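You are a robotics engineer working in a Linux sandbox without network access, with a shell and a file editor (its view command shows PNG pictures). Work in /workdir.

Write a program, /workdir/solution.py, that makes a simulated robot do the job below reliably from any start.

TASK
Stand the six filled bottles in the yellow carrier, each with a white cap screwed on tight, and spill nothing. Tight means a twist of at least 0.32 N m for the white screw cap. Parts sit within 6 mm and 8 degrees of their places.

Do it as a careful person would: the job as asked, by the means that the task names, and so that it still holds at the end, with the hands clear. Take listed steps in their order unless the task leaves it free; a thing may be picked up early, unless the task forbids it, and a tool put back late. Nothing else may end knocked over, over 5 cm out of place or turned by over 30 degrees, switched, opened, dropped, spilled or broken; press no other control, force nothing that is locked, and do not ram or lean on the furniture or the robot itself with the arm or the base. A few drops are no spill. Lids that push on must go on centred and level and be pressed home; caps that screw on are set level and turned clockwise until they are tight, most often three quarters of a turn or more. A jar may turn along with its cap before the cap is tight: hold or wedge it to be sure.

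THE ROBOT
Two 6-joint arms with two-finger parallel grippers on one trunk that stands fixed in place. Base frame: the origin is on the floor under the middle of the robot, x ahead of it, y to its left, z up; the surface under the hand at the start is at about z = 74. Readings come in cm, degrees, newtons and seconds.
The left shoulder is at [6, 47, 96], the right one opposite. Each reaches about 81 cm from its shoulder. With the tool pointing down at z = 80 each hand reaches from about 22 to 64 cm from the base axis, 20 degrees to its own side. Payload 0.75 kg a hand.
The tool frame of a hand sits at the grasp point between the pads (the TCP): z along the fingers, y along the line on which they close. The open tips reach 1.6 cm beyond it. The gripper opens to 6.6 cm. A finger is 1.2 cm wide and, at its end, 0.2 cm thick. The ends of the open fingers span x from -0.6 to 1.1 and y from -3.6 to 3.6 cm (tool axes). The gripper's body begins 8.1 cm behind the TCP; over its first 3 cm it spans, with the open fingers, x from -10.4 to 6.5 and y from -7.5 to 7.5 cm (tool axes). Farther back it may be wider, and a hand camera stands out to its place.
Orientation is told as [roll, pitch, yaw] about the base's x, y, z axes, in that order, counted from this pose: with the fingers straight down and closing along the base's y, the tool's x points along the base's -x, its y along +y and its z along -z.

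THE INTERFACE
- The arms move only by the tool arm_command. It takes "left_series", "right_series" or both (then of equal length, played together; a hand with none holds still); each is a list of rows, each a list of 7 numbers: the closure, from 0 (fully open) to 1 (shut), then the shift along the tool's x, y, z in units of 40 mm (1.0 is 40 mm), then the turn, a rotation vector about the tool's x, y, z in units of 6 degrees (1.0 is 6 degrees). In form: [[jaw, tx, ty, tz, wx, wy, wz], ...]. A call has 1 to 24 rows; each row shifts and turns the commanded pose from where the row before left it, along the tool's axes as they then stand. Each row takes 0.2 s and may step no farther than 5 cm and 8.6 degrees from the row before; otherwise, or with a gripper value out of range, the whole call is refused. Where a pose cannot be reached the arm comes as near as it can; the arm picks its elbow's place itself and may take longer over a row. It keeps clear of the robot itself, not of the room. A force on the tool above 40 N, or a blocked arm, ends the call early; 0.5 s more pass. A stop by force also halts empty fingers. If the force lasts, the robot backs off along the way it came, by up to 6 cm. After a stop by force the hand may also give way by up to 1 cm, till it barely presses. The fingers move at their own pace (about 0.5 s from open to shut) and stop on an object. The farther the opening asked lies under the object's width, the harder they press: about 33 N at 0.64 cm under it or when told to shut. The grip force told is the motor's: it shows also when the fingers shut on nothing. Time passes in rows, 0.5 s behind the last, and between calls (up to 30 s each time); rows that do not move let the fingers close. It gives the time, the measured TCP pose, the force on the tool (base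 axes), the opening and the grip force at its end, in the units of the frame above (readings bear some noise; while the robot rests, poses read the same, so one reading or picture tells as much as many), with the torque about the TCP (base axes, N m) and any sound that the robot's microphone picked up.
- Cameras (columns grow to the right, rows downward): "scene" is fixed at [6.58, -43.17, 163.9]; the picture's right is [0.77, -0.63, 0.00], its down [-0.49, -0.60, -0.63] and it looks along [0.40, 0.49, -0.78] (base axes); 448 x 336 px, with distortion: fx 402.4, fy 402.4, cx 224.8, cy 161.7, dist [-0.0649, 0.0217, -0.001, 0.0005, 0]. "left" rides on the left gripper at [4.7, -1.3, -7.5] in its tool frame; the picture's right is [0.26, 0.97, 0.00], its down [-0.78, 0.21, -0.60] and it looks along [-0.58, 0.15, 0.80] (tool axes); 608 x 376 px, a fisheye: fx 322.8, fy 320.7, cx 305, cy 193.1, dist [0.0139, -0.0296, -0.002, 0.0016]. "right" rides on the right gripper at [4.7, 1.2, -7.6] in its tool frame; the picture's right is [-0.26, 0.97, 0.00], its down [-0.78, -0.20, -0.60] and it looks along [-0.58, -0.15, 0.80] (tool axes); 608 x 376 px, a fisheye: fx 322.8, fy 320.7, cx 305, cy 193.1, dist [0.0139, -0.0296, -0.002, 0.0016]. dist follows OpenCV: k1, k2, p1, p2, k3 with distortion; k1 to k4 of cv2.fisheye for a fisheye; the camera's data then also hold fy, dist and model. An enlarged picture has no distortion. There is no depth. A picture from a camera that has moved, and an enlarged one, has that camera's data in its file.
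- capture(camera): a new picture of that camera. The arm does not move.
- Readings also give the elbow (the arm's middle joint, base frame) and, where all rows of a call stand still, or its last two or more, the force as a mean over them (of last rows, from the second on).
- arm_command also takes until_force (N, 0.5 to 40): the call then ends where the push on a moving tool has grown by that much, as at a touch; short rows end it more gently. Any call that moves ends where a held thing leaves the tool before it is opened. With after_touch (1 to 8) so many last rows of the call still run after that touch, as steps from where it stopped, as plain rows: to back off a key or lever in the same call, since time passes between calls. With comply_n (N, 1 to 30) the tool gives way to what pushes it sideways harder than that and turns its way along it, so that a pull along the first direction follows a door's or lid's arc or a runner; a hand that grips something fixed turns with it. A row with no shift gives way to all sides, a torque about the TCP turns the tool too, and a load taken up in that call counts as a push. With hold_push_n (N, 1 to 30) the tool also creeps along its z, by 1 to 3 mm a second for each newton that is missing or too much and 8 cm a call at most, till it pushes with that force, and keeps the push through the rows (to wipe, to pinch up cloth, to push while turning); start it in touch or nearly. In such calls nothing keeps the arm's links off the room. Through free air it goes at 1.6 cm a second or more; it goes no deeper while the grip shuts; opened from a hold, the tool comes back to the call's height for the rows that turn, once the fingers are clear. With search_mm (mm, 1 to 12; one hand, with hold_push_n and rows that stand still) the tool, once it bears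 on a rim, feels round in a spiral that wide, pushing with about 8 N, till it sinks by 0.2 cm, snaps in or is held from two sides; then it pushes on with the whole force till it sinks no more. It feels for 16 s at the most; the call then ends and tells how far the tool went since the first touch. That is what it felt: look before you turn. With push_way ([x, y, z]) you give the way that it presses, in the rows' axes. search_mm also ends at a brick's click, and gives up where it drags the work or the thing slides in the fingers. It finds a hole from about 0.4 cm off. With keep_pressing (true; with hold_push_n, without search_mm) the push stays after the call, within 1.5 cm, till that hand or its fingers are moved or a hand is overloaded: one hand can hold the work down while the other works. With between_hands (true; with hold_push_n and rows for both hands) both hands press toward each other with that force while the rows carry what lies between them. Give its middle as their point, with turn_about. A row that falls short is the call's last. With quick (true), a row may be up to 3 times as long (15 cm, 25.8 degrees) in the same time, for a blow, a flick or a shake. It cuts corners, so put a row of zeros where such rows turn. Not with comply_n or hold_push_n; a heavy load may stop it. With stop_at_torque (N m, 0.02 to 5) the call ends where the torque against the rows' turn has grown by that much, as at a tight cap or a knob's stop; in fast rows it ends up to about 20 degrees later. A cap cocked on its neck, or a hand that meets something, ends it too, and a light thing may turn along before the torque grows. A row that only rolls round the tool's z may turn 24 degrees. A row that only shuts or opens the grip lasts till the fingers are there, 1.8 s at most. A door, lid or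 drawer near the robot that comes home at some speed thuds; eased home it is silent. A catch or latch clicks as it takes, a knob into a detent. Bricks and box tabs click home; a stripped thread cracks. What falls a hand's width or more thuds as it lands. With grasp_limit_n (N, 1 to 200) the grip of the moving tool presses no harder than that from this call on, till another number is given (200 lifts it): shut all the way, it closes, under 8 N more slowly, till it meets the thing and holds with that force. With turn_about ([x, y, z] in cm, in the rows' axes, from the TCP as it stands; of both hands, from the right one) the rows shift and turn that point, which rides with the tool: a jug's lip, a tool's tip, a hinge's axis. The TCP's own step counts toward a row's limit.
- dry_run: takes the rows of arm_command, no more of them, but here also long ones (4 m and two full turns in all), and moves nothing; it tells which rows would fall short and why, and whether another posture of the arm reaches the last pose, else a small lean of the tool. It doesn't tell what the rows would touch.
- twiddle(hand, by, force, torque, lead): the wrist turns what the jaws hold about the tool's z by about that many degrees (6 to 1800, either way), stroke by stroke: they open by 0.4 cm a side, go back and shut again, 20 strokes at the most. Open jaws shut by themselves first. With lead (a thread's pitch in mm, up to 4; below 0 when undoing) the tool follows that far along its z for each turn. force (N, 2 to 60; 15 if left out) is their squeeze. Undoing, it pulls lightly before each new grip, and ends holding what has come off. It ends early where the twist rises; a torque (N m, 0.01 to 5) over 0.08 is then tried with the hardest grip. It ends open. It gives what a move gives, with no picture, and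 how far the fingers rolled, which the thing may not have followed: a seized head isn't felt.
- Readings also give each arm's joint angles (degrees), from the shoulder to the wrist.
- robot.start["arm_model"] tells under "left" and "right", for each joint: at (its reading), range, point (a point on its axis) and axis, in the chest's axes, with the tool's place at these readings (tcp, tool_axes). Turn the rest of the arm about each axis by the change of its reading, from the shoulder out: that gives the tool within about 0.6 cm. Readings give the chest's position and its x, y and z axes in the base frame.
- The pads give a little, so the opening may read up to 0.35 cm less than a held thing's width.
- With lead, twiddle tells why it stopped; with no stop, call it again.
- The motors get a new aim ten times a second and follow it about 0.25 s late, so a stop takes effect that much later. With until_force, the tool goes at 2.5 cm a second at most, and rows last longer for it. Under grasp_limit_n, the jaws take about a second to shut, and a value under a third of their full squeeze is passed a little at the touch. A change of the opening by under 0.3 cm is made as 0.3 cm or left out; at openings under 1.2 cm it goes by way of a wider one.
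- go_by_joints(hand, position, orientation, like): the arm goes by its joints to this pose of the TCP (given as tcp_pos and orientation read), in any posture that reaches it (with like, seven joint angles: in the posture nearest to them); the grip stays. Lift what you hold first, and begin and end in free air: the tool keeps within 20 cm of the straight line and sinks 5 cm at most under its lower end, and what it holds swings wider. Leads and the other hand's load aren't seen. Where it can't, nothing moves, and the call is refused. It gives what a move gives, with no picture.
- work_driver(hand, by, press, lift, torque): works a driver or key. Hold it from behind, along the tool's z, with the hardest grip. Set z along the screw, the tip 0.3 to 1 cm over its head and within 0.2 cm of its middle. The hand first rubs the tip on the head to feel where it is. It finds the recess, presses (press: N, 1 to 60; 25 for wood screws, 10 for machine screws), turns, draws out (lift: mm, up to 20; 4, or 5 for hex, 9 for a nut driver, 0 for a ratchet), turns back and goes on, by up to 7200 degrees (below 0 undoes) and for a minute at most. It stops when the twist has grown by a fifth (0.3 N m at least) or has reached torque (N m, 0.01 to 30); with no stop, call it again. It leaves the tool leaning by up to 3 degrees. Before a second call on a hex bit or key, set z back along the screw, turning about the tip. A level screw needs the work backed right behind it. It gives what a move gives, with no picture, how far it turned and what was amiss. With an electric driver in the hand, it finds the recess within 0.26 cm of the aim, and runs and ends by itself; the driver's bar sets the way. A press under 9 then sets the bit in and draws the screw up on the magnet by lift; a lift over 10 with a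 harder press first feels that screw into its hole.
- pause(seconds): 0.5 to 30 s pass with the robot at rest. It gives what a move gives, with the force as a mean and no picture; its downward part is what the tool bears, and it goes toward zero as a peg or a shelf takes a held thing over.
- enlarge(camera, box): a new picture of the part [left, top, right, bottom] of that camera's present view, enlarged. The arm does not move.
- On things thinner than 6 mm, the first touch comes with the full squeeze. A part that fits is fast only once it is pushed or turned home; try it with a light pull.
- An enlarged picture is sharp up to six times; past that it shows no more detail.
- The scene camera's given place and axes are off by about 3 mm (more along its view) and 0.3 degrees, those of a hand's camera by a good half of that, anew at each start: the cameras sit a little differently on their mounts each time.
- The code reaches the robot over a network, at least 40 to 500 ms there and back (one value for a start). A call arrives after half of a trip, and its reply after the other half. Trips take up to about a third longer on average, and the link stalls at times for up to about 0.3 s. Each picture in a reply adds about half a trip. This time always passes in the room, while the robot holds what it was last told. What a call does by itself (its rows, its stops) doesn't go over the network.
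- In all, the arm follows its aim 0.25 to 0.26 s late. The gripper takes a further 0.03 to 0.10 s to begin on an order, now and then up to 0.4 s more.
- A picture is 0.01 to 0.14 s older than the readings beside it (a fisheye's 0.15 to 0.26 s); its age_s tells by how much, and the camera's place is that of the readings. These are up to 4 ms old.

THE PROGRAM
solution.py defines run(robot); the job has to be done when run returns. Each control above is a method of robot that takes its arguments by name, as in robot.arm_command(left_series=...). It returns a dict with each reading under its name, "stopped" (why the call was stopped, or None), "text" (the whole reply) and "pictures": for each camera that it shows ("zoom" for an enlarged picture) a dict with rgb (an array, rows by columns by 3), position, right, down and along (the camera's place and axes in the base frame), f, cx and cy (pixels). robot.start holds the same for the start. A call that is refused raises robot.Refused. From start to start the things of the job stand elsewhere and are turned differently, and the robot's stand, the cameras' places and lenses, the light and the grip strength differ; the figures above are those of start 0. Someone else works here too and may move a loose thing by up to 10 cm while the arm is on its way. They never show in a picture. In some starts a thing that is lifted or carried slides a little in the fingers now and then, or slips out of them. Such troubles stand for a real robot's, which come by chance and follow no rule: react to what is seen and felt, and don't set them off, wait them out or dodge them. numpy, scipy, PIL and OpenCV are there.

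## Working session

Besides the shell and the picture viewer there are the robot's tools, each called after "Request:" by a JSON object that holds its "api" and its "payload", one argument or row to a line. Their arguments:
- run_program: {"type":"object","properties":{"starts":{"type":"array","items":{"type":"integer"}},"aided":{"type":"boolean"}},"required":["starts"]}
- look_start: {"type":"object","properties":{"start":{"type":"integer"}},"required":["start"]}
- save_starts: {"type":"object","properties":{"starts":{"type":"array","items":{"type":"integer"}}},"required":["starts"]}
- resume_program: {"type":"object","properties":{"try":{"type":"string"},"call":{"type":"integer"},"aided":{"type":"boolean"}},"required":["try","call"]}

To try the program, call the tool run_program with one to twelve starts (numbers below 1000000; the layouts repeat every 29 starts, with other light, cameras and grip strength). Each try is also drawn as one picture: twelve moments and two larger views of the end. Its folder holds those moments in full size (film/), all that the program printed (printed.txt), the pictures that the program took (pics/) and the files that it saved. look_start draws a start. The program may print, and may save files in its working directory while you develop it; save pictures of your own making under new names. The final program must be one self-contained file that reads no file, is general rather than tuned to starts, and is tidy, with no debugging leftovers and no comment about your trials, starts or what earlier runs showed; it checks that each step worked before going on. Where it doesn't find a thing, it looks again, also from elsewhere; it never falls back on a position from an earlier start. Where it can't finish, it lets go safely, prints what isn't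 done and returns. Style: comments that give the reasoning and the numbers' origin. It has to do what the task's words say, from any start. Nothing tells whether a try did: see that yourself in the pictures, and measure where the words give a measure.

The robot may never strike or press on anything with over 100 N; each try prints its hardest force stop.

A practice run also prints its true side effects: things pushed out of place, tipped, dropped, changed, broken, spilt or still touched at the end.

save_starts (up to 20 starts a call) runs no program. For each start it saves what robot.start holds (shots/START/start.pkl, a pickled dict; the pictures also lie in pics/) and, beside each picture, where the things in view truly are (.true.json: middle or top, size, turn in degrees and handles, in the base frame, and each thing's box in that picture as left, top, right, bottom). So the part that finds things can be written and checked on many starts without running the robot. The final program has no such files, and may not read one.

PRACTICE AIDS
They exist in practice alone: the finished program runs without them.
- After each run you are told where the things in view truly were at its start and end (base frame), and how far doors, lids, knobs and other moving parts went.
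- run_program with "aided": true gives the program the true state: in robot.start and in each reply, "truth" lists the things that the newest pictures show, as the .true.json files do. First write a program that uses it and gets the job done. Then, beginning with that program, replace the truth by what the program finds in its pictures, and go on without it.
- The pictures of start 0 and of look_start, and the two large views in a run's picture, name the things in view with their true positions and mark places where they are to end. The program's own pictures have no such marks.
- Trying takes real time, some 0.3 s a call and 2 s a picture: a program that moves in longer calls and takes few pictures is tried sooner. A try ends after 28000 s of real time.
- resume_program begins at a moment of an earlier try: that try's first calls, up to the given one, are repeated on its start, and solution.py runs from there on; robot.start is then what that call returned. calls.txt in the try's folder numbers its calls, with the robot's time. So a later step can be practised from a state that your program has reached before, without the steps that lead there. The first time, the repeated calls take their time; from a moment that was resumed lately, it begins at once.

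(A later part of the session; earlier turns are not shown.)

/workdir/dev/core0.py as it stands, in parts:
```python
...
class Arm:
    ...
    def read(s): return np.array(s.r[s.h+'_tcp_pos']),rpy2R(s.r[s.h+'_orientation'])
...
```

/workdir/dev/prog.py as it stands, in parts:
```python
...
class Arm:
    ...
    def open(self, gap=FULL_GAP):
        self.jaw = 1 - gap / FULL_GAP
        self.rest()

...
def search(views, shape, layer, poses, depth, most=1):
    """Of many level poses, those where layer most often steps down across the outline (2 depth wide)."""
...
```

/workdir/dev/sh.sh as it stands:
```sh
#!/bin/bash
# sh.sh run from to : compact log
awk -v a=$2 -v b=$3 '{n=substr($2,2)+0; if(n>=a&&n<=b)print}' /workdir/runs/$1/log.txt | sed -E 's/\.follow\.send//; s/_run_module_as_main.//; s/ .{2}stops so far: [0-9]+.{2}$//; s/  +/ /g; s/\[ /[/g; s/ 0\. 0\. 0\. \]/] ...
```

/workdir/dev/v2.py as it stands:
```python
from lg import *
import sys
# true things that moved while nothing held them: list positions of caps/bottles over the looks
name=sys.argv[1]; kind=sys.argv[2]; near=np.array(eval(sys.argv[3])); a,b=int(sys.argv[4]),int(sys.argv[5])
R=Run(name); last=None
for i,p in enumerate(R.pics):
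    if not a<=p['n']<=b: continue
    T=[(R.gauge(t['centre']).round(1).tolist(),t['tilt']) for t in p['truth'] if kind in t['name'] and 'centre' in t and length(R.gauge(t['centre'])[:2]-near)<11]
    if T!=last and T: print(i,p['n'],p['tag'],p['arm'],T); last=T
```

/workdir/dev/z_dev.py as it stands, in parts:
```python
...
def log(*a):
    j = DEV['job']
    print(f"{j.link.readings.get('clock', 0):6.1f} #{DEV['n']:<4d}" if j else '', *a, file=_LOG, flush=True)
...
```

```bash
cd /workdir; grep -n -E "TROUBLE (step|survey)|>> (survey|take_cap|put_cap|carry)|STOCK|stopped in" runs/019_start21/log.txt | cut -c1-330 | tail -32; echo; grep -n -E -B12 -A3 "left the tool" runs/019_start23/log.txt | head -16 | sed -E 's/\.follow\.send//; s/  +/ /g; s/\[ /[/g' | cut -c1-220
```

```text
264: 534.9 #269  >> take_cap [31.2 22.4 76.4]
320: 606.1 #317    screw.roll.send l 24 {'hold_push_n': 5, 'stop_at_torque': 0.15} p [39.53 15.51 99.26] z [ 0.01 -0.01 -1.  ] q [43.  20.3 75.2  0.9 85.2 45.1] F [-2.1  1.6 -1.1] Tz -0.25 0.24 gap 3.04 28.9 ['stopped in row 7 (left hand): the torque grew by the amount asked; the commanded pose is now the measured one'] 6s
339: 631.6 #332  >> carry [39.3 15.7 98.4] [53.7 -3.9 98.9]
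374: 681.7 #360  >> carry [ 45.1 -23.9  98.4] [32.6 -4.9 98.4]
407: 723.5 #387  >> take_cap [ 37.3 -18.5  76.4]
464: 797.0 #436    screw.roll.send r 24 {'hold_push_n': 5, 'stop_at_torque': 0.15} p [32.73 -5.2  99.15] z [ 0.  0. -1.] q [ 58.1  28.4  62.8  -1.7  89.7 -43.9] F [-1.3 -0.1 -0.6] Tz -0.18 0.17 gap 3.04 29.0 ['stopped in row 7 (right hand): the torque grew by the amount asked; the commanded pose is now the measured one'] 8s
488: 830.0 #456  >> carry [32.7 -5.1 98.4] [ 53.8 -11.1  98.9]
518: 872.9 #479  >> carry [ 55.1 -21.4  98.4] [ 39.2 -21.1  98.4]
549: 912.6 #504  >> take_cap [ 33.4 -11.4  76.4]
602: 981.1 #550    screw.roll.send r 24 {'hold_push_n': 5, 'stop_at_torque': 0.15} p [ 39.31 -21.35  99.26] z [ 0.    0.01 -1.  ] q [ 38.2  12.3  87.3  -1.4  81.1 -48.5] F [-0.7 -0.7  0.1] Tz -0.3 0.2 gap 3.04 29.5 ['stopped in row 6 (right hand): the torque grew by the amount asked; the commanded pose is now the measured one'] 
619:1005.0 #563  >> carry [ 39.3 -21.1  98.4] [46.4  3.4 98.9]
655:1050.8 #592  >> carry [ 52.1 -30.9  98.4] [ 32.6 -15.   98.4]
685:1090.1 #616  >> take_cap [ 31.5 -26.5  76.4]
731:1155.8 #655    set_cap.rest.send r 8 {'hold_push_n': 5, 'search_mm': 3} p [ 32.69 -15.43  99.45] z [-0.01  0.   -1.  ] q [  50.2   11.2   88.4   -1.1   81.5 -152.3] F [-0.8  0.  -4.5] Tz -0.03 0.08 gap 3.0 28.1 ['the right tool went since the first touch: [0.05, -0.39, -0.77]', 'stopped in row 8 (left hand): the force on the
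741:1173.7 #664    screw.roll.send r 24 {'hold_push_n': 5, 'stop_at_torque': 0.15} p [ 32.99 -15.15  99.14] z [ 0.    0.01 -1.  ] q [ 50.3  11.9  88.1  -1.5  80.8 -35.2] F [-1.2 -1.5  0.4] Tz -0.25 0.23 gap 3.04 29.0 ['stopped in row 9 (right hand): the torque grew by the amount asked; the commanded pose is now the measured one'
763:1204.7 #682  >> carry [ 32.8 -14.9  98.4] [46.5 -3.9 98.9]
793:1245.0 #705  TROUBLE step no way to go on is found
794:1245.0 #705  >> survey
814:1278.3 #730  STOCK True [50.18 -3.87 75.    0.    0.    0.09] bottles [[51.9, 26.2, 98.4]] capped 0 filled [1, 2, 3, 4, 5] caps [[60.8, -30.3, 75.4]]
816:1278.3 #730  >> take_cap [ 60.8 -30.3  75.4]
826:1298.8 #737  TROUBLE step the cap is not where it should be
827:1298.8 #737  >> survey
848:1336.5 #763  STOCK True [50.18 -3.86 75.    0.    0.    0.07] bottles [[51.9, 26.3, 98.4]] capped 0 filled [1, 2, 3, 4, 5] caps [[60.8, -30.4, 75.4]]
850:1336.5 #763  >> take_cap [ 60.8 -30.4  75.4]
860:1357.2 #770  TROUBLE step the cap is not where it should be
861:1357.2 #770  >> survey
882:1395.1 #796  STOCK True [50.18 -3.86 75.    0.    0.    0.11] bottles [[51.9, 26.3, 98.4]] capped 0 filled [1, 2, 3, 4, 5] caps [[60.8, -30.3, 75.4]]
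884:1395.1 #796  >> take_cap [ 60.8 -30.3  75.4]
903:1426.4 #813  >> put_cap [30.9 19.3 76.4]
920:1452.6 #828  >> carry [51.9 26.3 98.4] [32.6  7.3 98.4]
949:1494.5 #851  >> take_cap [31.6 18.8 76.4]
957:1499.3 #855  TROUBLE step the carrier is not where it was

450- 733.7 #394 TRUTH carried bottle [54.41 -15.31 87.2 ] top 98.9 tilt 0 yaw 44.0 | ew cap [54.41 -15.31 98.5 ] top 99.2 tilt 0 yaw 169.0
451- 733.7 #394 >> step
452- 733.7 #394 >> carry [49.1 -35.1 98.4] [33. -19.6 98.4]
453- 737.5 #395 glide r 11 p [44. -33.99 104.31] z [0.77 -0.17 -0.62] q [35.9 -11.8 121.4 -57.3 49. 86.5] F [0.2 -0.5 1.1] Tz -0.04 -0.01 gap 5.0 0.0 3s
454- 738.4 #396 open.rest.send r 1 p [43.99 -33.99 104.28] z [0.77 -0.17 -0.62] q [35.9 -11.8 121.4 -57.4 49. 86.5] F [0.2 0.2 0.5] Tz -0.06 -0.02 gap 5.0 0.0 1s
455- 739.5 #397 glide r 2 p [44.12 -33.82 102.21] z [0.74 -0.19 -0.64] q [36.2 -9. 121.9 -58. 49.1 86.5] F [0.3 0. 0. ] Tz 0.01 -0.04 gap 5.0 0.1 1s
456- 740.6 #399 LOOK 49 carry.sight.approach right
457- 740.6 #399 CHECK [0.86 1. ] [0.26 0.22]
458- 740.6 #399 FIT _step2.carry.sight BOTTLE [49.01 -35.04 98.48 0. 0. 0. ] moved [-0.11 0.05 0.08 0. 0. 0. ] sup [0.76] bottle [49.13 -35.07 86.7 ] top 98.4 tilt 0 yaw 74.0
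459- 742.6 #400 line r 5 p [48.35 -34.92 98.15] z [0.74 -0.2 -0.65] q [30.1 -0. 120.2 -63.9 41. 91.2] F [-1.8 -0.7 0.6] Tz -0.04 0.02 gap 5.0 0.0 1s
460- 743.5 #401 line r 1 p [48.65 -34.94 98.26] z [0.74 -0.19 -0.64] q [29.8 0.2 119.8 -64.3 40.6 91. ] F [-2.2 -1.7 1.2] Tz -0.07 0.03 gap 5.0 0.0 1s
461- 745.5 #402 shut.rest.send r 2 {'grasp_limit_n': 19} p [48.8 -35.01 98.38] z [0.74 -0.19 -0.64] q [29.6 0.3 119.6 -64.4 40.6 91. ] F [-2. -0.8 -0.7] Tz 0.06 -0.02 gap 2.5 19.6 4s
462: 747.2 #403 line r 5 p [48.45 -35.01 101.69] z [0.75 -0.19 -0.64] q [29.8 -3.4 116.9 -57.8 43.6 82.6] F [0. -0.4 -1.7] Tz 0.07 -0.03 gap 0.94 0.1 ['stopped in row 5 (right hand): the held thing left the tool; the com
463- 748.2 #404 open.rest.send r 1 p [48.43 -35.03 101.71] z [0.74 -0.19 -0.64] q [29.8 -3.4 116.9 -57.8 43.7 82.6] F [0. 0.3 0. ] Tz 0.07 -0.01 gap 5.04 0.2 1s
464- 750.6 #405 line r 8 p [44.05 -33.88 104.83] z [0.74 -0.19 -0.65] q [36.1 -11. 118.4 -53.6 52.3 79.8] F [1.7 0.9 -0.3] Tz 0.05 -0.01 gap 5.04 0.1 2s
465: 750.6 #405 TROUBLE carry the right arm was stopped: stopped in row 5 (right hand): the held thing left the tool; the commanded pose is now the measured one
```

View /workdir/runs/019_start21/film.png

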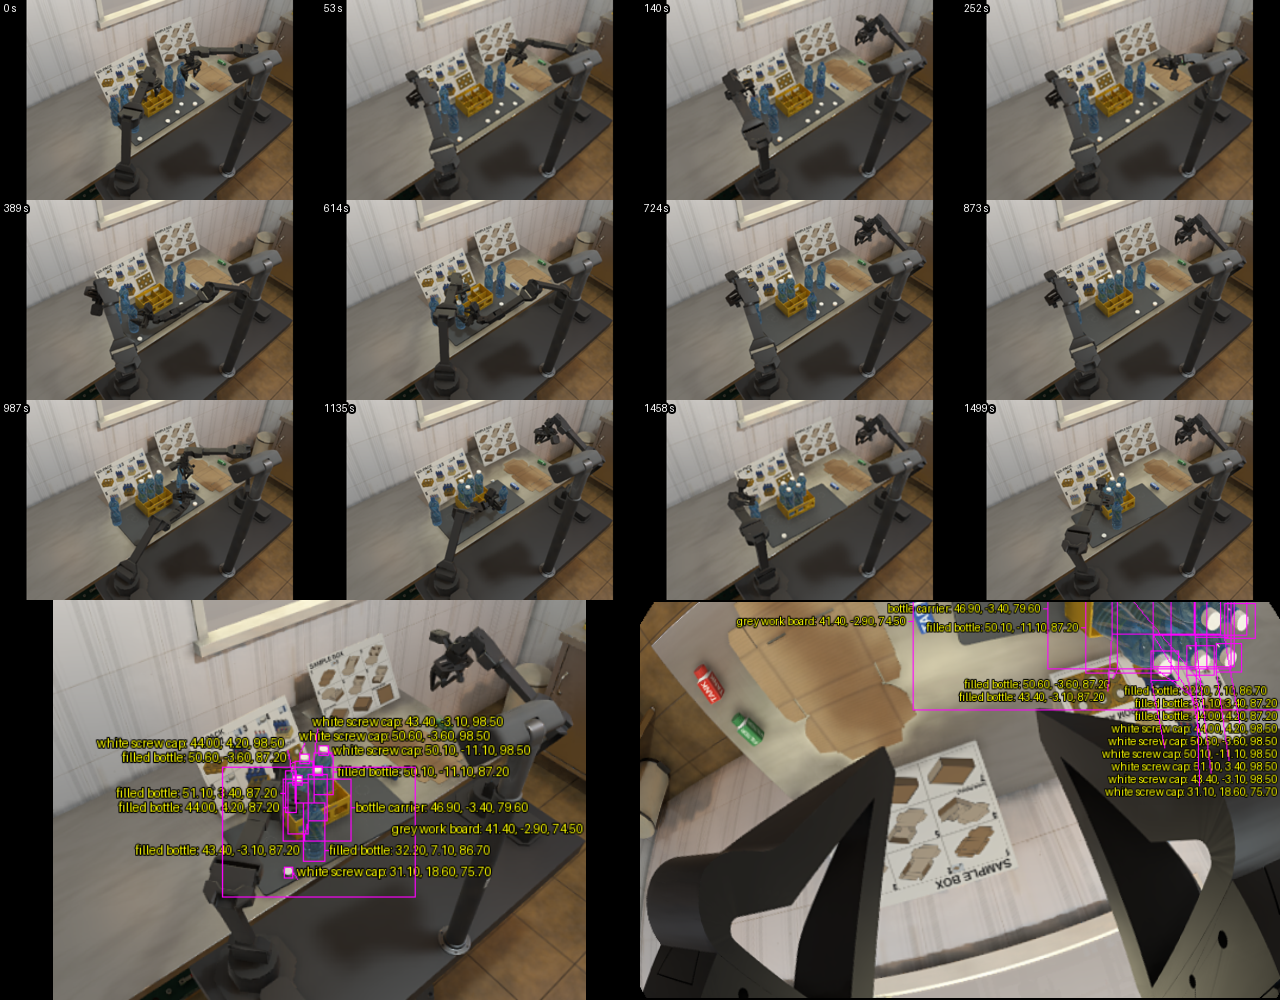

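```bash
cd /workdir; grep -m1 STOCK runs/019_start21/log.txt | cut -c1-400; bash dev/sh.sh 019_start21 730 737 200 | tail -11; echo ...; bash dev/sh.sh 019_start21 797 832 200 | grep -v CHECK
```

```text
 153.3 #75   STOCK False [50.13 -3.85 75.    0.    0.    0.08] bottles [[57.1, 15.7, 98.4], [51.8, 26.3, 98.4], [55.1, -21.4, 98.4], [39.8, 20.6, 98.4], [52.1, -30.9, 98.4], [45.1, -23.9, 98.4]] capped 0 filled [] caps [[31.4, -1.0, 76.4], [33.4, -11.4, 76.4], [31.5, -26.5, 76.4], [37.3, -18.5, 76.4], [31.2, 22.4, 76.4]]
1292.5 #731 glide r 15 p [57.55 -27.17 105.86] z [0.88 -0.12 -0.46] q [33.8 11.6 96.7 -70.5 39.4 110. ] F [0.1 0. 1.3] Tz -0.09 0.0 gap 6.59 0.1
1293.5 #732 open.rest.send r 1 p [57.56 -27.16 105.8 ] z [0.89 -0.12 -0.45] q [33.8 11.6 96.9 -71.1 39.1 110.5] F [0.4 -0.3 0.9] Tz -0.08 0.03 gap 4.61 0.1
1294.6 #734 LOOK 102 _step2.take_cap.approach right
1294.6 #734 CHECK [] []
1297.7 #735 glide r 12 p [56.11 -28.42 80.24] z [0.65 -0.28 -0.71] q [33.7 38.4 97.5 -71.4 39.9 110.4] F [-1.4 -0.2 0.5] Tz 0.02 -0.03 gap 4.61 0.0
1298.8 #737 LOOK 103 _step2.take_cap.approach right
1298.8 #737 CHECK [] []
1298.8 #737 FIT _step2.take_cap.sight_cap CAP [61.26 -30.56 75.35] moved [0.47 -0.24 0.] sup [0.27] ew cap [60.87 -30.14 75.4 ] top 77.1 tilt 31 yaw 142.0
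1298.8 #737 TROUBLE take_cap the cap is not where it should be
1298.8 #737 TROUBLE step the cap is not where it should be
1298.8 #737 >> survey
...
1409.4 #797 glide r 15 p [57.25 -27.38 105.51] z [0.88 -0.12 -0.46] q [33.9 11.3 97.7 -70.9 39.5 110.6] F [-0.1 0.7 1.3] Tz -0.09 0.02 gap 6.59 0.1
1410.4 #798 open.rest.send r 1 p [57.27 -27.31 105.44] z [0.88 -0.12 -0.46] q [33.9 11.3 97.8 -71.4 39.2 111. ] F [0.3 1.3 1.3] Tz -0.02 -0.01 gap 4.61 0.1
1411.5 #800 LOOK 120 _step2.take_cap.approach right
1414.6 #801 glide r 12 p [56.68 -28.67 80.34] z [0.65 -0.28 -0.7 ] q [33. 38.6 96.8 -71.5 39.3 109.7] F [-3.1 -1.6 0.8] Tz -0.01 -0.03 gap 4.61 0.1
1415.7 #803 LOOK 121 _step2.take_cap.approach right
1415.7 #803 FIT _step2.take_cap.sight_cap CAP [61.28 -30.59 75.35] moved [0.45 -0.25 0.] sup [0.46] ew cap [60.87 -30.14 75.4 ] top 77.1 tilt 31 yaw 142.0
1417.2 #804 line r 4 p [59.37 -29.78 76.92] z [0.65 -0.28 -0.71] q [30.1 45.6 90.9 -73.9 37.3 110.1] F [-2.9 -1.1 2.3] Tz -0.03 -0.02 gap 4.61 0.9
1418.2 #805 line r 2 p [60.43 -29.2 76.91] z [0.66 -0.27 -0.7 ] q [29.9 46.9 88.3 -73.4 36.7 107.9] F [-8.8 -0.2 10.5] Tz -0.18 -0.04 gap 4.65 1.5
1419.0 #806 line r 1 p [61.11 -29.83 76.59] z [0.67 -0.26 -0.69] q [28.8 47.7 88. -75.8 35.5 110.1] F [-3.4 3.1 12.9] Tz -0.19 -0.03 gap 4.59 0.2
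1419.8 #807 line r 1 p [61.06 -29.88 76.55] z [0.67 -0.26 -0.7 ] q [28.8 47.7 87.9 -75. 35.7 108.2] F [8.6 4.5 13.4] Tz 0.27 0.01 gap 4.45 0.1
1420.6 #808 line r 1 p [61.02 -29.96 76.59] z [0.66 -0.27 -0.7 ] q [28.9 47.7 87.8 -74.5 36.1 108.5] F [12.5 7.4 13.1] Tz 0.42 0.04 gap 4.38 0.0
1421.4 #809 line r 1 p [61.02 -30.01 76.61] z [0.66 -0.27 -0.7 ] q [28.8 47.6 87.7 -74.4 36.2 109.1] F [15.2 7.7 18.3] Tz 0.29 -0.03 gap 4.37 0.1
1422.2 #810 line r 1 p [60.98 -30.07 76.61] z [0.66 -0.27 -0.7 ] q [28.7 47.5 87.8 -74. 36.1 108.9] F [18.2 9.4 19.3] Tz 0.37 0.03 gap 4.37 0.0
1423.0 #811 line r 1 p [60.84 -30.1 76.59] z [0.66 -0.27 -0.7 ] q [28.8 47.4 88.4 -75. 36. 109.5] F [19.9 10.6 23.8] Tz 0.09 0.0 gap 4.34 0.1
1424.7 #812 shut.rest.send r 2 {'grasp_limit_n': 200} p [60.68 -30.63 76.54] z [0.65 -0.29 -0.7 ] q [28.6 47.3 88.7 -74.5 36.8 109.4] F [11.8 6.7 29.2] Tz 0.11 -0.02 gap 3.18 28.9
1426.4 #813 line r 6 p [55.42 -30.94 76.91] z [0.57 -0.31 -0.76] q [31.1 41.2 98.1 -68.2 38.4 111.1] F [7.6 0.8 -1. ] Tz 0.15 -0.01 gap 3.19 28.9
1426.4 #813 >> put_cap [30.9 19.3 76.4]
1431.8 #814 glide r 24 p [36.5 9.94 112.47] z [0.35 0.85 -0.39] q [60. 21. 72.6 20.6 21.7 -23.9] F [-1.7 -3.6 -0.2] Tz 0.01 0.05 gap 3.19 28.8
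1433.6 #815 glide r 6 p [32.75 15.12 108.76] z [0.24 0.9 -0.37] q [64.1 28.4 68.5 34.2 19.5 -44. ] F [-1.1 -2.9 0.6] Tz 0.04 0.0 gap 3.19 28.3
1434.7 #817 LOOK 122 _step2.put_cap.approach right
1438.0 #818 glide r 13 p [30.16 14.83 81.38] z [0.13 0.7 -0.7 ] q [66.2 49.7 71.6 34.4 18. -44.5] F [0.5 0.9 1.2] Tz 0.02 0.01 gap 3.19 28.8
1439.2 #820 LOOK 123 _step2.put_cap.approach right
1440.7 #821 line r 4 p [31.07 19.21 77.74] z [0.13 0.7 -0.7 ] q [67.3 63.4 51.1 22.1 23.5 -30.5] F [-2. -4.5 2. ] Tz -0.02 0.01 gap 3.19 29.4
1441.9 #822 line r 3 p [31.12 19.69 78.02] z [0.14 0.72 -0.68] q [67.4 63.7 50.9 25. 21.8 -32.5] F [0.7 2.1 -0.4] Tz -0.01 -0.02 gap 3.19 29.1
1442.8 #823 open.rest.send r 1 p [31.14 19.59 77.89] z [0.13 0.72 -0.68] q [67.3 63.8 50.7 24. 22.3 -31.6] F [0.2 0. 0.5] Tz 0.01 0.02 gap 4.59 0.2
1445.0 #824 line r 8 p [30.37 14.96 80.85] z [0.14 0.7 -0.7 ] q [66.2 50.6 71.1 34.4 17.3 -43.2] F [1.5 4.6 -1.7] Tz 0.06 0.0 gap 4.59 0.0
1446.1 #826 LOOK 124 _step2.put_cap right
1446.1 #826 FIT _step2.put_cap.sight_cap CAP [31.57 18.78 76.35] moved [0.68 -0.49 0.] sup [0.91] ew cap [31.6 18.72 75.7 ] top 76.3 tilt 0 yaw -103.0
1451.7 #827 glide r 24 p [32.97 -37.68 122.34] z [0.39 0.2 -0.9 ] q [16. -23.5 85.2 3.7 94. 10.2] F [1.3 0.8 3.1] Tz 0.0 0.03 gap 4.59 0.1
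1452.6 #828 glide r 2 p [30.59 -40.6 122.62] z [0.36 0.14 -0.92] q [12.8 -26.6 85.9 1.7 99.3 13.7] F [2. 0.7 2.3] Tz 0.0 0.0 gap 4.59 0.1
1452.6 #828 >> step
1452.6 #828 >> carry [51.9 26.3 98.4] [32.6 7.3 98.4]
1458.2 #829 glide l 15 p [48.69 30.5 104.84] z [0.48 -0.62 -0.62] q [6.9 -2.3 109.9 53.9 45.7 -79.4] F [-0.2 -0.8 1.3] Tz -0.08 -0.02 gap 6.57 0.1
1459.2 #830 open.rest.send l 1 p [48.7 30.49 104.77] z [0.48 -0.62 -0.62] q [6.9 -2.2 110. 54. 45.7 -79.8] F [0.7 0.2 1.8] Tz 0.03 0.01 gap 4.98 0.1
1460.4 #831 glide l 3 p [48.85 30.18 102.09] z [0.44 -0.62 -0.64] q [7.2 0.8 110.8 54.9 45.2 -79.9] F [-1.1 0.7 0.4] Tz 0.04 0.01 gap 4.98 0.1
```

```bash
cd /workdir; python dev/v2.py 019_start21 cap "[60.8,-30.3]" 0 125 | (head -4; echo ...; tail -3) | cut -c1-200; bash dev/sh.sh 019_start21 636 658 330 | grep -v -E "CHECK|LOOK|GONE"
```

```text
0 5 calibrate.look_from right [([60.8, -30.2, 75.4], 34)]
...
1129.1 #638 glide l 10 p [32.67 -8.5 90.39] z [0. -0.99 -0.17] q [53.2 39.7 96.1 128.5 49. -146.9] F [-1.6 1.6 1.3] Tz -0.08 -0.01 gap 6.57 0.0
1130.2 #640 FIT _step2.cap_bottle.hold BOTTLE [32.75 -14.85 98.35] moved [0.01 0.03 -0.05] sup [0.38] bottle [32.75 -14.87 86.7 ] top 98.4 tilt 0 yaw -56.0
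1131.2 #641 line l 1 p [32.72 -8.24 89.75] z [-0. -0.98 -0.18] q [52.9 40.3 96.2 127.6 49.3 -146.3] F [-1.6 2.4 1.5] Tz 0.04 -0.02 gap 6.57 0.1
1133.1 #642 line l 7 p [32.68 -14.39 88.87] z [-0. -0.98 -0.17] q [57.2 48.5 80.9 127.2 42.7 -141.3] F [-2.7 2.5 0.8] Tz -0.03 0.02 gap 6.57 0.0
1134.7 #643 shut.rest.send l 2 {'grasp_limit_n': 19} p [32.73 -14.49 88.83] z [0. -0.98 -0.17] q [57.3 48.7 80.7 127.3 42.4 -140.9] F [-2.1 3.4 0.6] Tz -0.07 -0.01 gap 4.93 15.2
1134.7 #644 TRUTH held bottle [32.75 -14.97 86.7 ] top 98.4 tilt 0 yaw -56.0 | ew cap [54.04 -11.34 98.5 ] top 99.2 tilt 0 yaw 99.0
1134.7 #644 >> set_cap
1137.4 #645 glide r 10 p [30.57 -15.65 104.23] z [-0. -0.01 -1. ] q [52.7 7.8 83.9 -1.8 89.9 -149.3] F [-2.2 -2. -1.3] Tz -0.01 -0.01 gap 3.04 28.5
1138.2 #646 line r 1 p [30.88 -15.52 104.31] z [-0. 0. -1.] q [52.3 7.9 83.6 -1.5 89.5 -149.8] F [-1.4 -2.7 -0.1] Tz -0.01 0.0 gap 3.04 29.5
1139.3 #648 FIT cap_bottle.fasten.set_cap BORE [32.76 -15.14 98.4] moved [0.01 -0.28 0.] sup [0.78] bottle [32.85 -14.97 86.7 ] top 98.4 tilt 0 yaw -56.0
1139.3 #648 FIT cap_bottle.fasten.set_cap HELD_CAP [30.88 -15.53 103.84] moved [-0.02 -0.05 0.01] sup [0.86] ew cap [30.95 -15.38 103.2 ] top 103.9 tilt 1 yaw -67.0
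1140.8 #649 line r 4 p [32.8 -15.16 101.91] z [0. 0.01 -1. ] q [50.5 10.9 84.1 -1.4 85.7 -151.6] F [0.4 0.2 2. ] Tz 0.02 -0.02 gap 3.04 28.6
1142.0 #650 line r 3 p [32.75 -14.97 100.83] z [0. -0.01 -1. ] q [50.9 11.7 85.1 -1.8 84.4 -151. ] F [1.1 0.1 1.7] Tz 0.0 -0.03 gap 3.04 28.8
1142.8 #651 line r 1 p [32.9 -15.03 100.74] z [-0. 0. -1.] q [50.5 11.6 85.3 -1.5 84.1 -151. ] F [1.6 3. 0.9] Tz -0.01 0.0 gap 3.04 28.8
1143.6 #652 line r 1 p [32.82 -15.11 100.9 ] z [0. 0. -1.] q [50.5 11.3 85.5 -1.5 84.1 -151.5] F [2.6 3. 1.3] Tz 0.01 -0.03 gap 3.04 28.8
1144.8 #653 line r 3 p [32.71 -15.04 100.22] z [0. 0. -1.] q [50.7 11.4 86.7 -1.5 82.7 -151.4] F [0.4 0.5 8.7] Tz -0.05 0.0 gap 3.04 29.3
1147.0 #654 set_cap.rest.send r 8 {'hold_push_n': 5} p [32.7 -15.06 100.22] z [0. 0. -1.] q [50.7 11.4 86.7 -1.5 82.9 -151.3] F [-0.3 -2. 5.2] Tz 0.01 -0.01 gap 3.04 28.5
1155.8 #655 set_cap.rest.send r 8 {'hold_push_n': 5, 'search_mm': 3} p [32.69 -15.43 99.45] z [-0.01 0. -1. ] q [50.2 11.2 88.4 -1.1 81.5 -152.3] F [-0.8 0. -4.5] Tz -0.03 0.08 gap 3.0 28.1 ['the right tool went since the first touch: [0.05, -0.39, -0.77]', 'stopped in row 8 (left hand): the force on the tool passed its limit at
1155.8 #656 TRUTH set True bottle [32.65 -15.17 86.7 ] top 98.5 tilt 1 yaw -53.0 | ew cap [32.65 -15.37 98.4 ] top 99.1 tilt 1 yaw -62.0
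1155.8 #656 >> screw
1160.7 #657 screw.roll.send r 21 {'hold_push_n': 5, 'stop_at_torque': 0.15} p [32.77 -15.21 99.19] z [0.01 0.02 -1. ] q [50.3 11. 89.3 -1.1 79.8 87. ] F [-0.7 1.5 11.4] Tz 0.06 -0.05 gap 3.0 28.9
1163.9 #658 screw.roll.send r 13 {'hold_push_n': 5, 'stop_at_torque': 0.15} p [32.84 -15.21 99.11] z [0.01 0.02 -1. ] q [50.3 11. 89.4 -1.2 79.5 165.2] F [-0.4 1. 8.6] Tz 0.03 -0.01 gap 3.0 29.5
```

```bash
cd /workdir; grep -h "force on the tool" runs/019_start21/log.txt | cut -c240-520; cat > dev/stats.py <<'E'
import sys,re,glob,numpy as np
np.set_printoptions(precision=2,suppress=True,linewidth=200)
num=lambda s:np.array([float(x) for x in s.split()])
S={k:[] for k in 'search twist lower tilt far aims retry force settle'.split()}
for f in sorted(glob.glob(f'runs/{sys.argv[1]}_start*/log.txt')):
    s=f.split('start')[1].split('/')[0]; L=open(f).read().split('\n'); run=0
    for i,l in enumerate(L):
        n=re.search(r'#(\d+)',l); tag=f'{s}#{n and n[1]}'
        if 'search_mm' in l: S['search'].append(tag+re.search(r'touch: (\[.*?\])|$',l)[0][6:])
        if 'TWIST' in l: S['twist'].append(float(l.split()[-1]))
        if 'LOWER' in l: S['lower'].append(float(l.split()[-1]))
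        if 'find_hanging' in l:
            p=num(re.search(r'CAPPED_BOTTLE \[(.*?)\]',l)[1]); t=np.hypot(*p[3:5])
            if t>2.5: S['tilt'].append(f'{tag}:{t:.0f}')
        m=re.search(r' F \[(.*?)\]',l)
        if m and np.linalg.norm(num(m[1]))>17: S['force'].append(f'{tag}:{np.linalg.norm(num(m[1])):.0f}')
        if '>> lower' in l:
            q=lambda l:(num(re.search(r' p \[(.*?)\]',l)[1]),num(re.search(r' q \[(.*?)\]',l)[1]))
            a=re.search(r'send (\w) ',L[i+1])
            prev=[x for x in L[i-14:i] if a and f'send {a[1]} ' in x]
            if prev:
                (p0,q0),(p1,q1)=q(prev[-1]),q(L[i+1])
                if q0[1]>24: S['far'].append(f'{tag} q{q0[1]:.0f},{q0[2]:.0f} dz{p1[2]-p0[2]:.1f}')
for k,v in S.items():
    if v and isinstance(v[0],float): print(k,len(v),np.percentile(v,[0,5,50,95,100]))
    elif v: print(k,len(v),'; '.join(v))
E
python dev/stats.py 019
```

```text
the first touch: [0.05, -0.39, -0.77]', 'stopped in row 8 (left hand): the force on the tool passed its limit at 40 N (the readings are from after the stop); the commanded pose is now the measured one'] 30s
search 4 10#260 [0.07, -0.07, -0.78]; 12#678 [-0.11, -0.32, -0.75]; 21#655 [0.05, -0.39, -0.77]; 4#754 [-0.06, -0.15, -0.72]
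twist 66 [0.42 0.44 0.46 0.55 0.65]
lower 125 [-0.53 -0.26  0.06  0.44  0.56]
tilt 13 10#324:3; 10#714:3; 10#766:3; 16#275:4; 20#533:3; 21#256:3; 21#493:3; 25#203:4; 4#647:7; 9#183:3; 9#274:5; 9#498:6; 9#503:3
far 31 10#189 q41,40 dz-4.6; 10#303 q25,66 dz-3.0; 10#566 q29,58 dz-3.7; 10#618 q32,66 dz-1.0; 10#720 q47,29 dz-4.4; 11#178 q31,60 dz-2.6; 12#164 q27,61 dz-3.3; 12#583 q42,38 dz-5.3; 12#718 q27,57 dz-4.0; 14#185 q33,51 dz-3.9; 16#156 q30,58 dz-3.3; 16#282 q48,29 dz-6.6; 20#163 q43,38 dz-4.4; 20#274 q33,48 dz-3.9; 20#383 q43,36 dz-5.9; 20#411 q28,73 dz-1.1; 20#510 q28,59 dz-3.2; 20#538 q28,70 dz-1.5; 21#351 q42,38 dz-4.0; 21#584 q25,64 dz-3.3; 23#152 q34,53 dz-3.3; 23#385 q33,42 dz-3.9; 25#190 q47,28 dz-9.1; 4#188 q44,33 dz-5.1; 4#428 q43,49 dz-1.6; 4#559 q27,75 dz-0.9; 4#655 q49,25 dz-3.1; 7#292 q44,34 dz-5.9; 7#405 q24,69 dz-2.5; 9#162 q42,38 dz-4.2; 9#281 q42,41 dz-4.1
force 7 16#549:19; 21#808:20; 21#809:25; 21#810:28; 21#811:33; 21#812:32; 25#191:22
```

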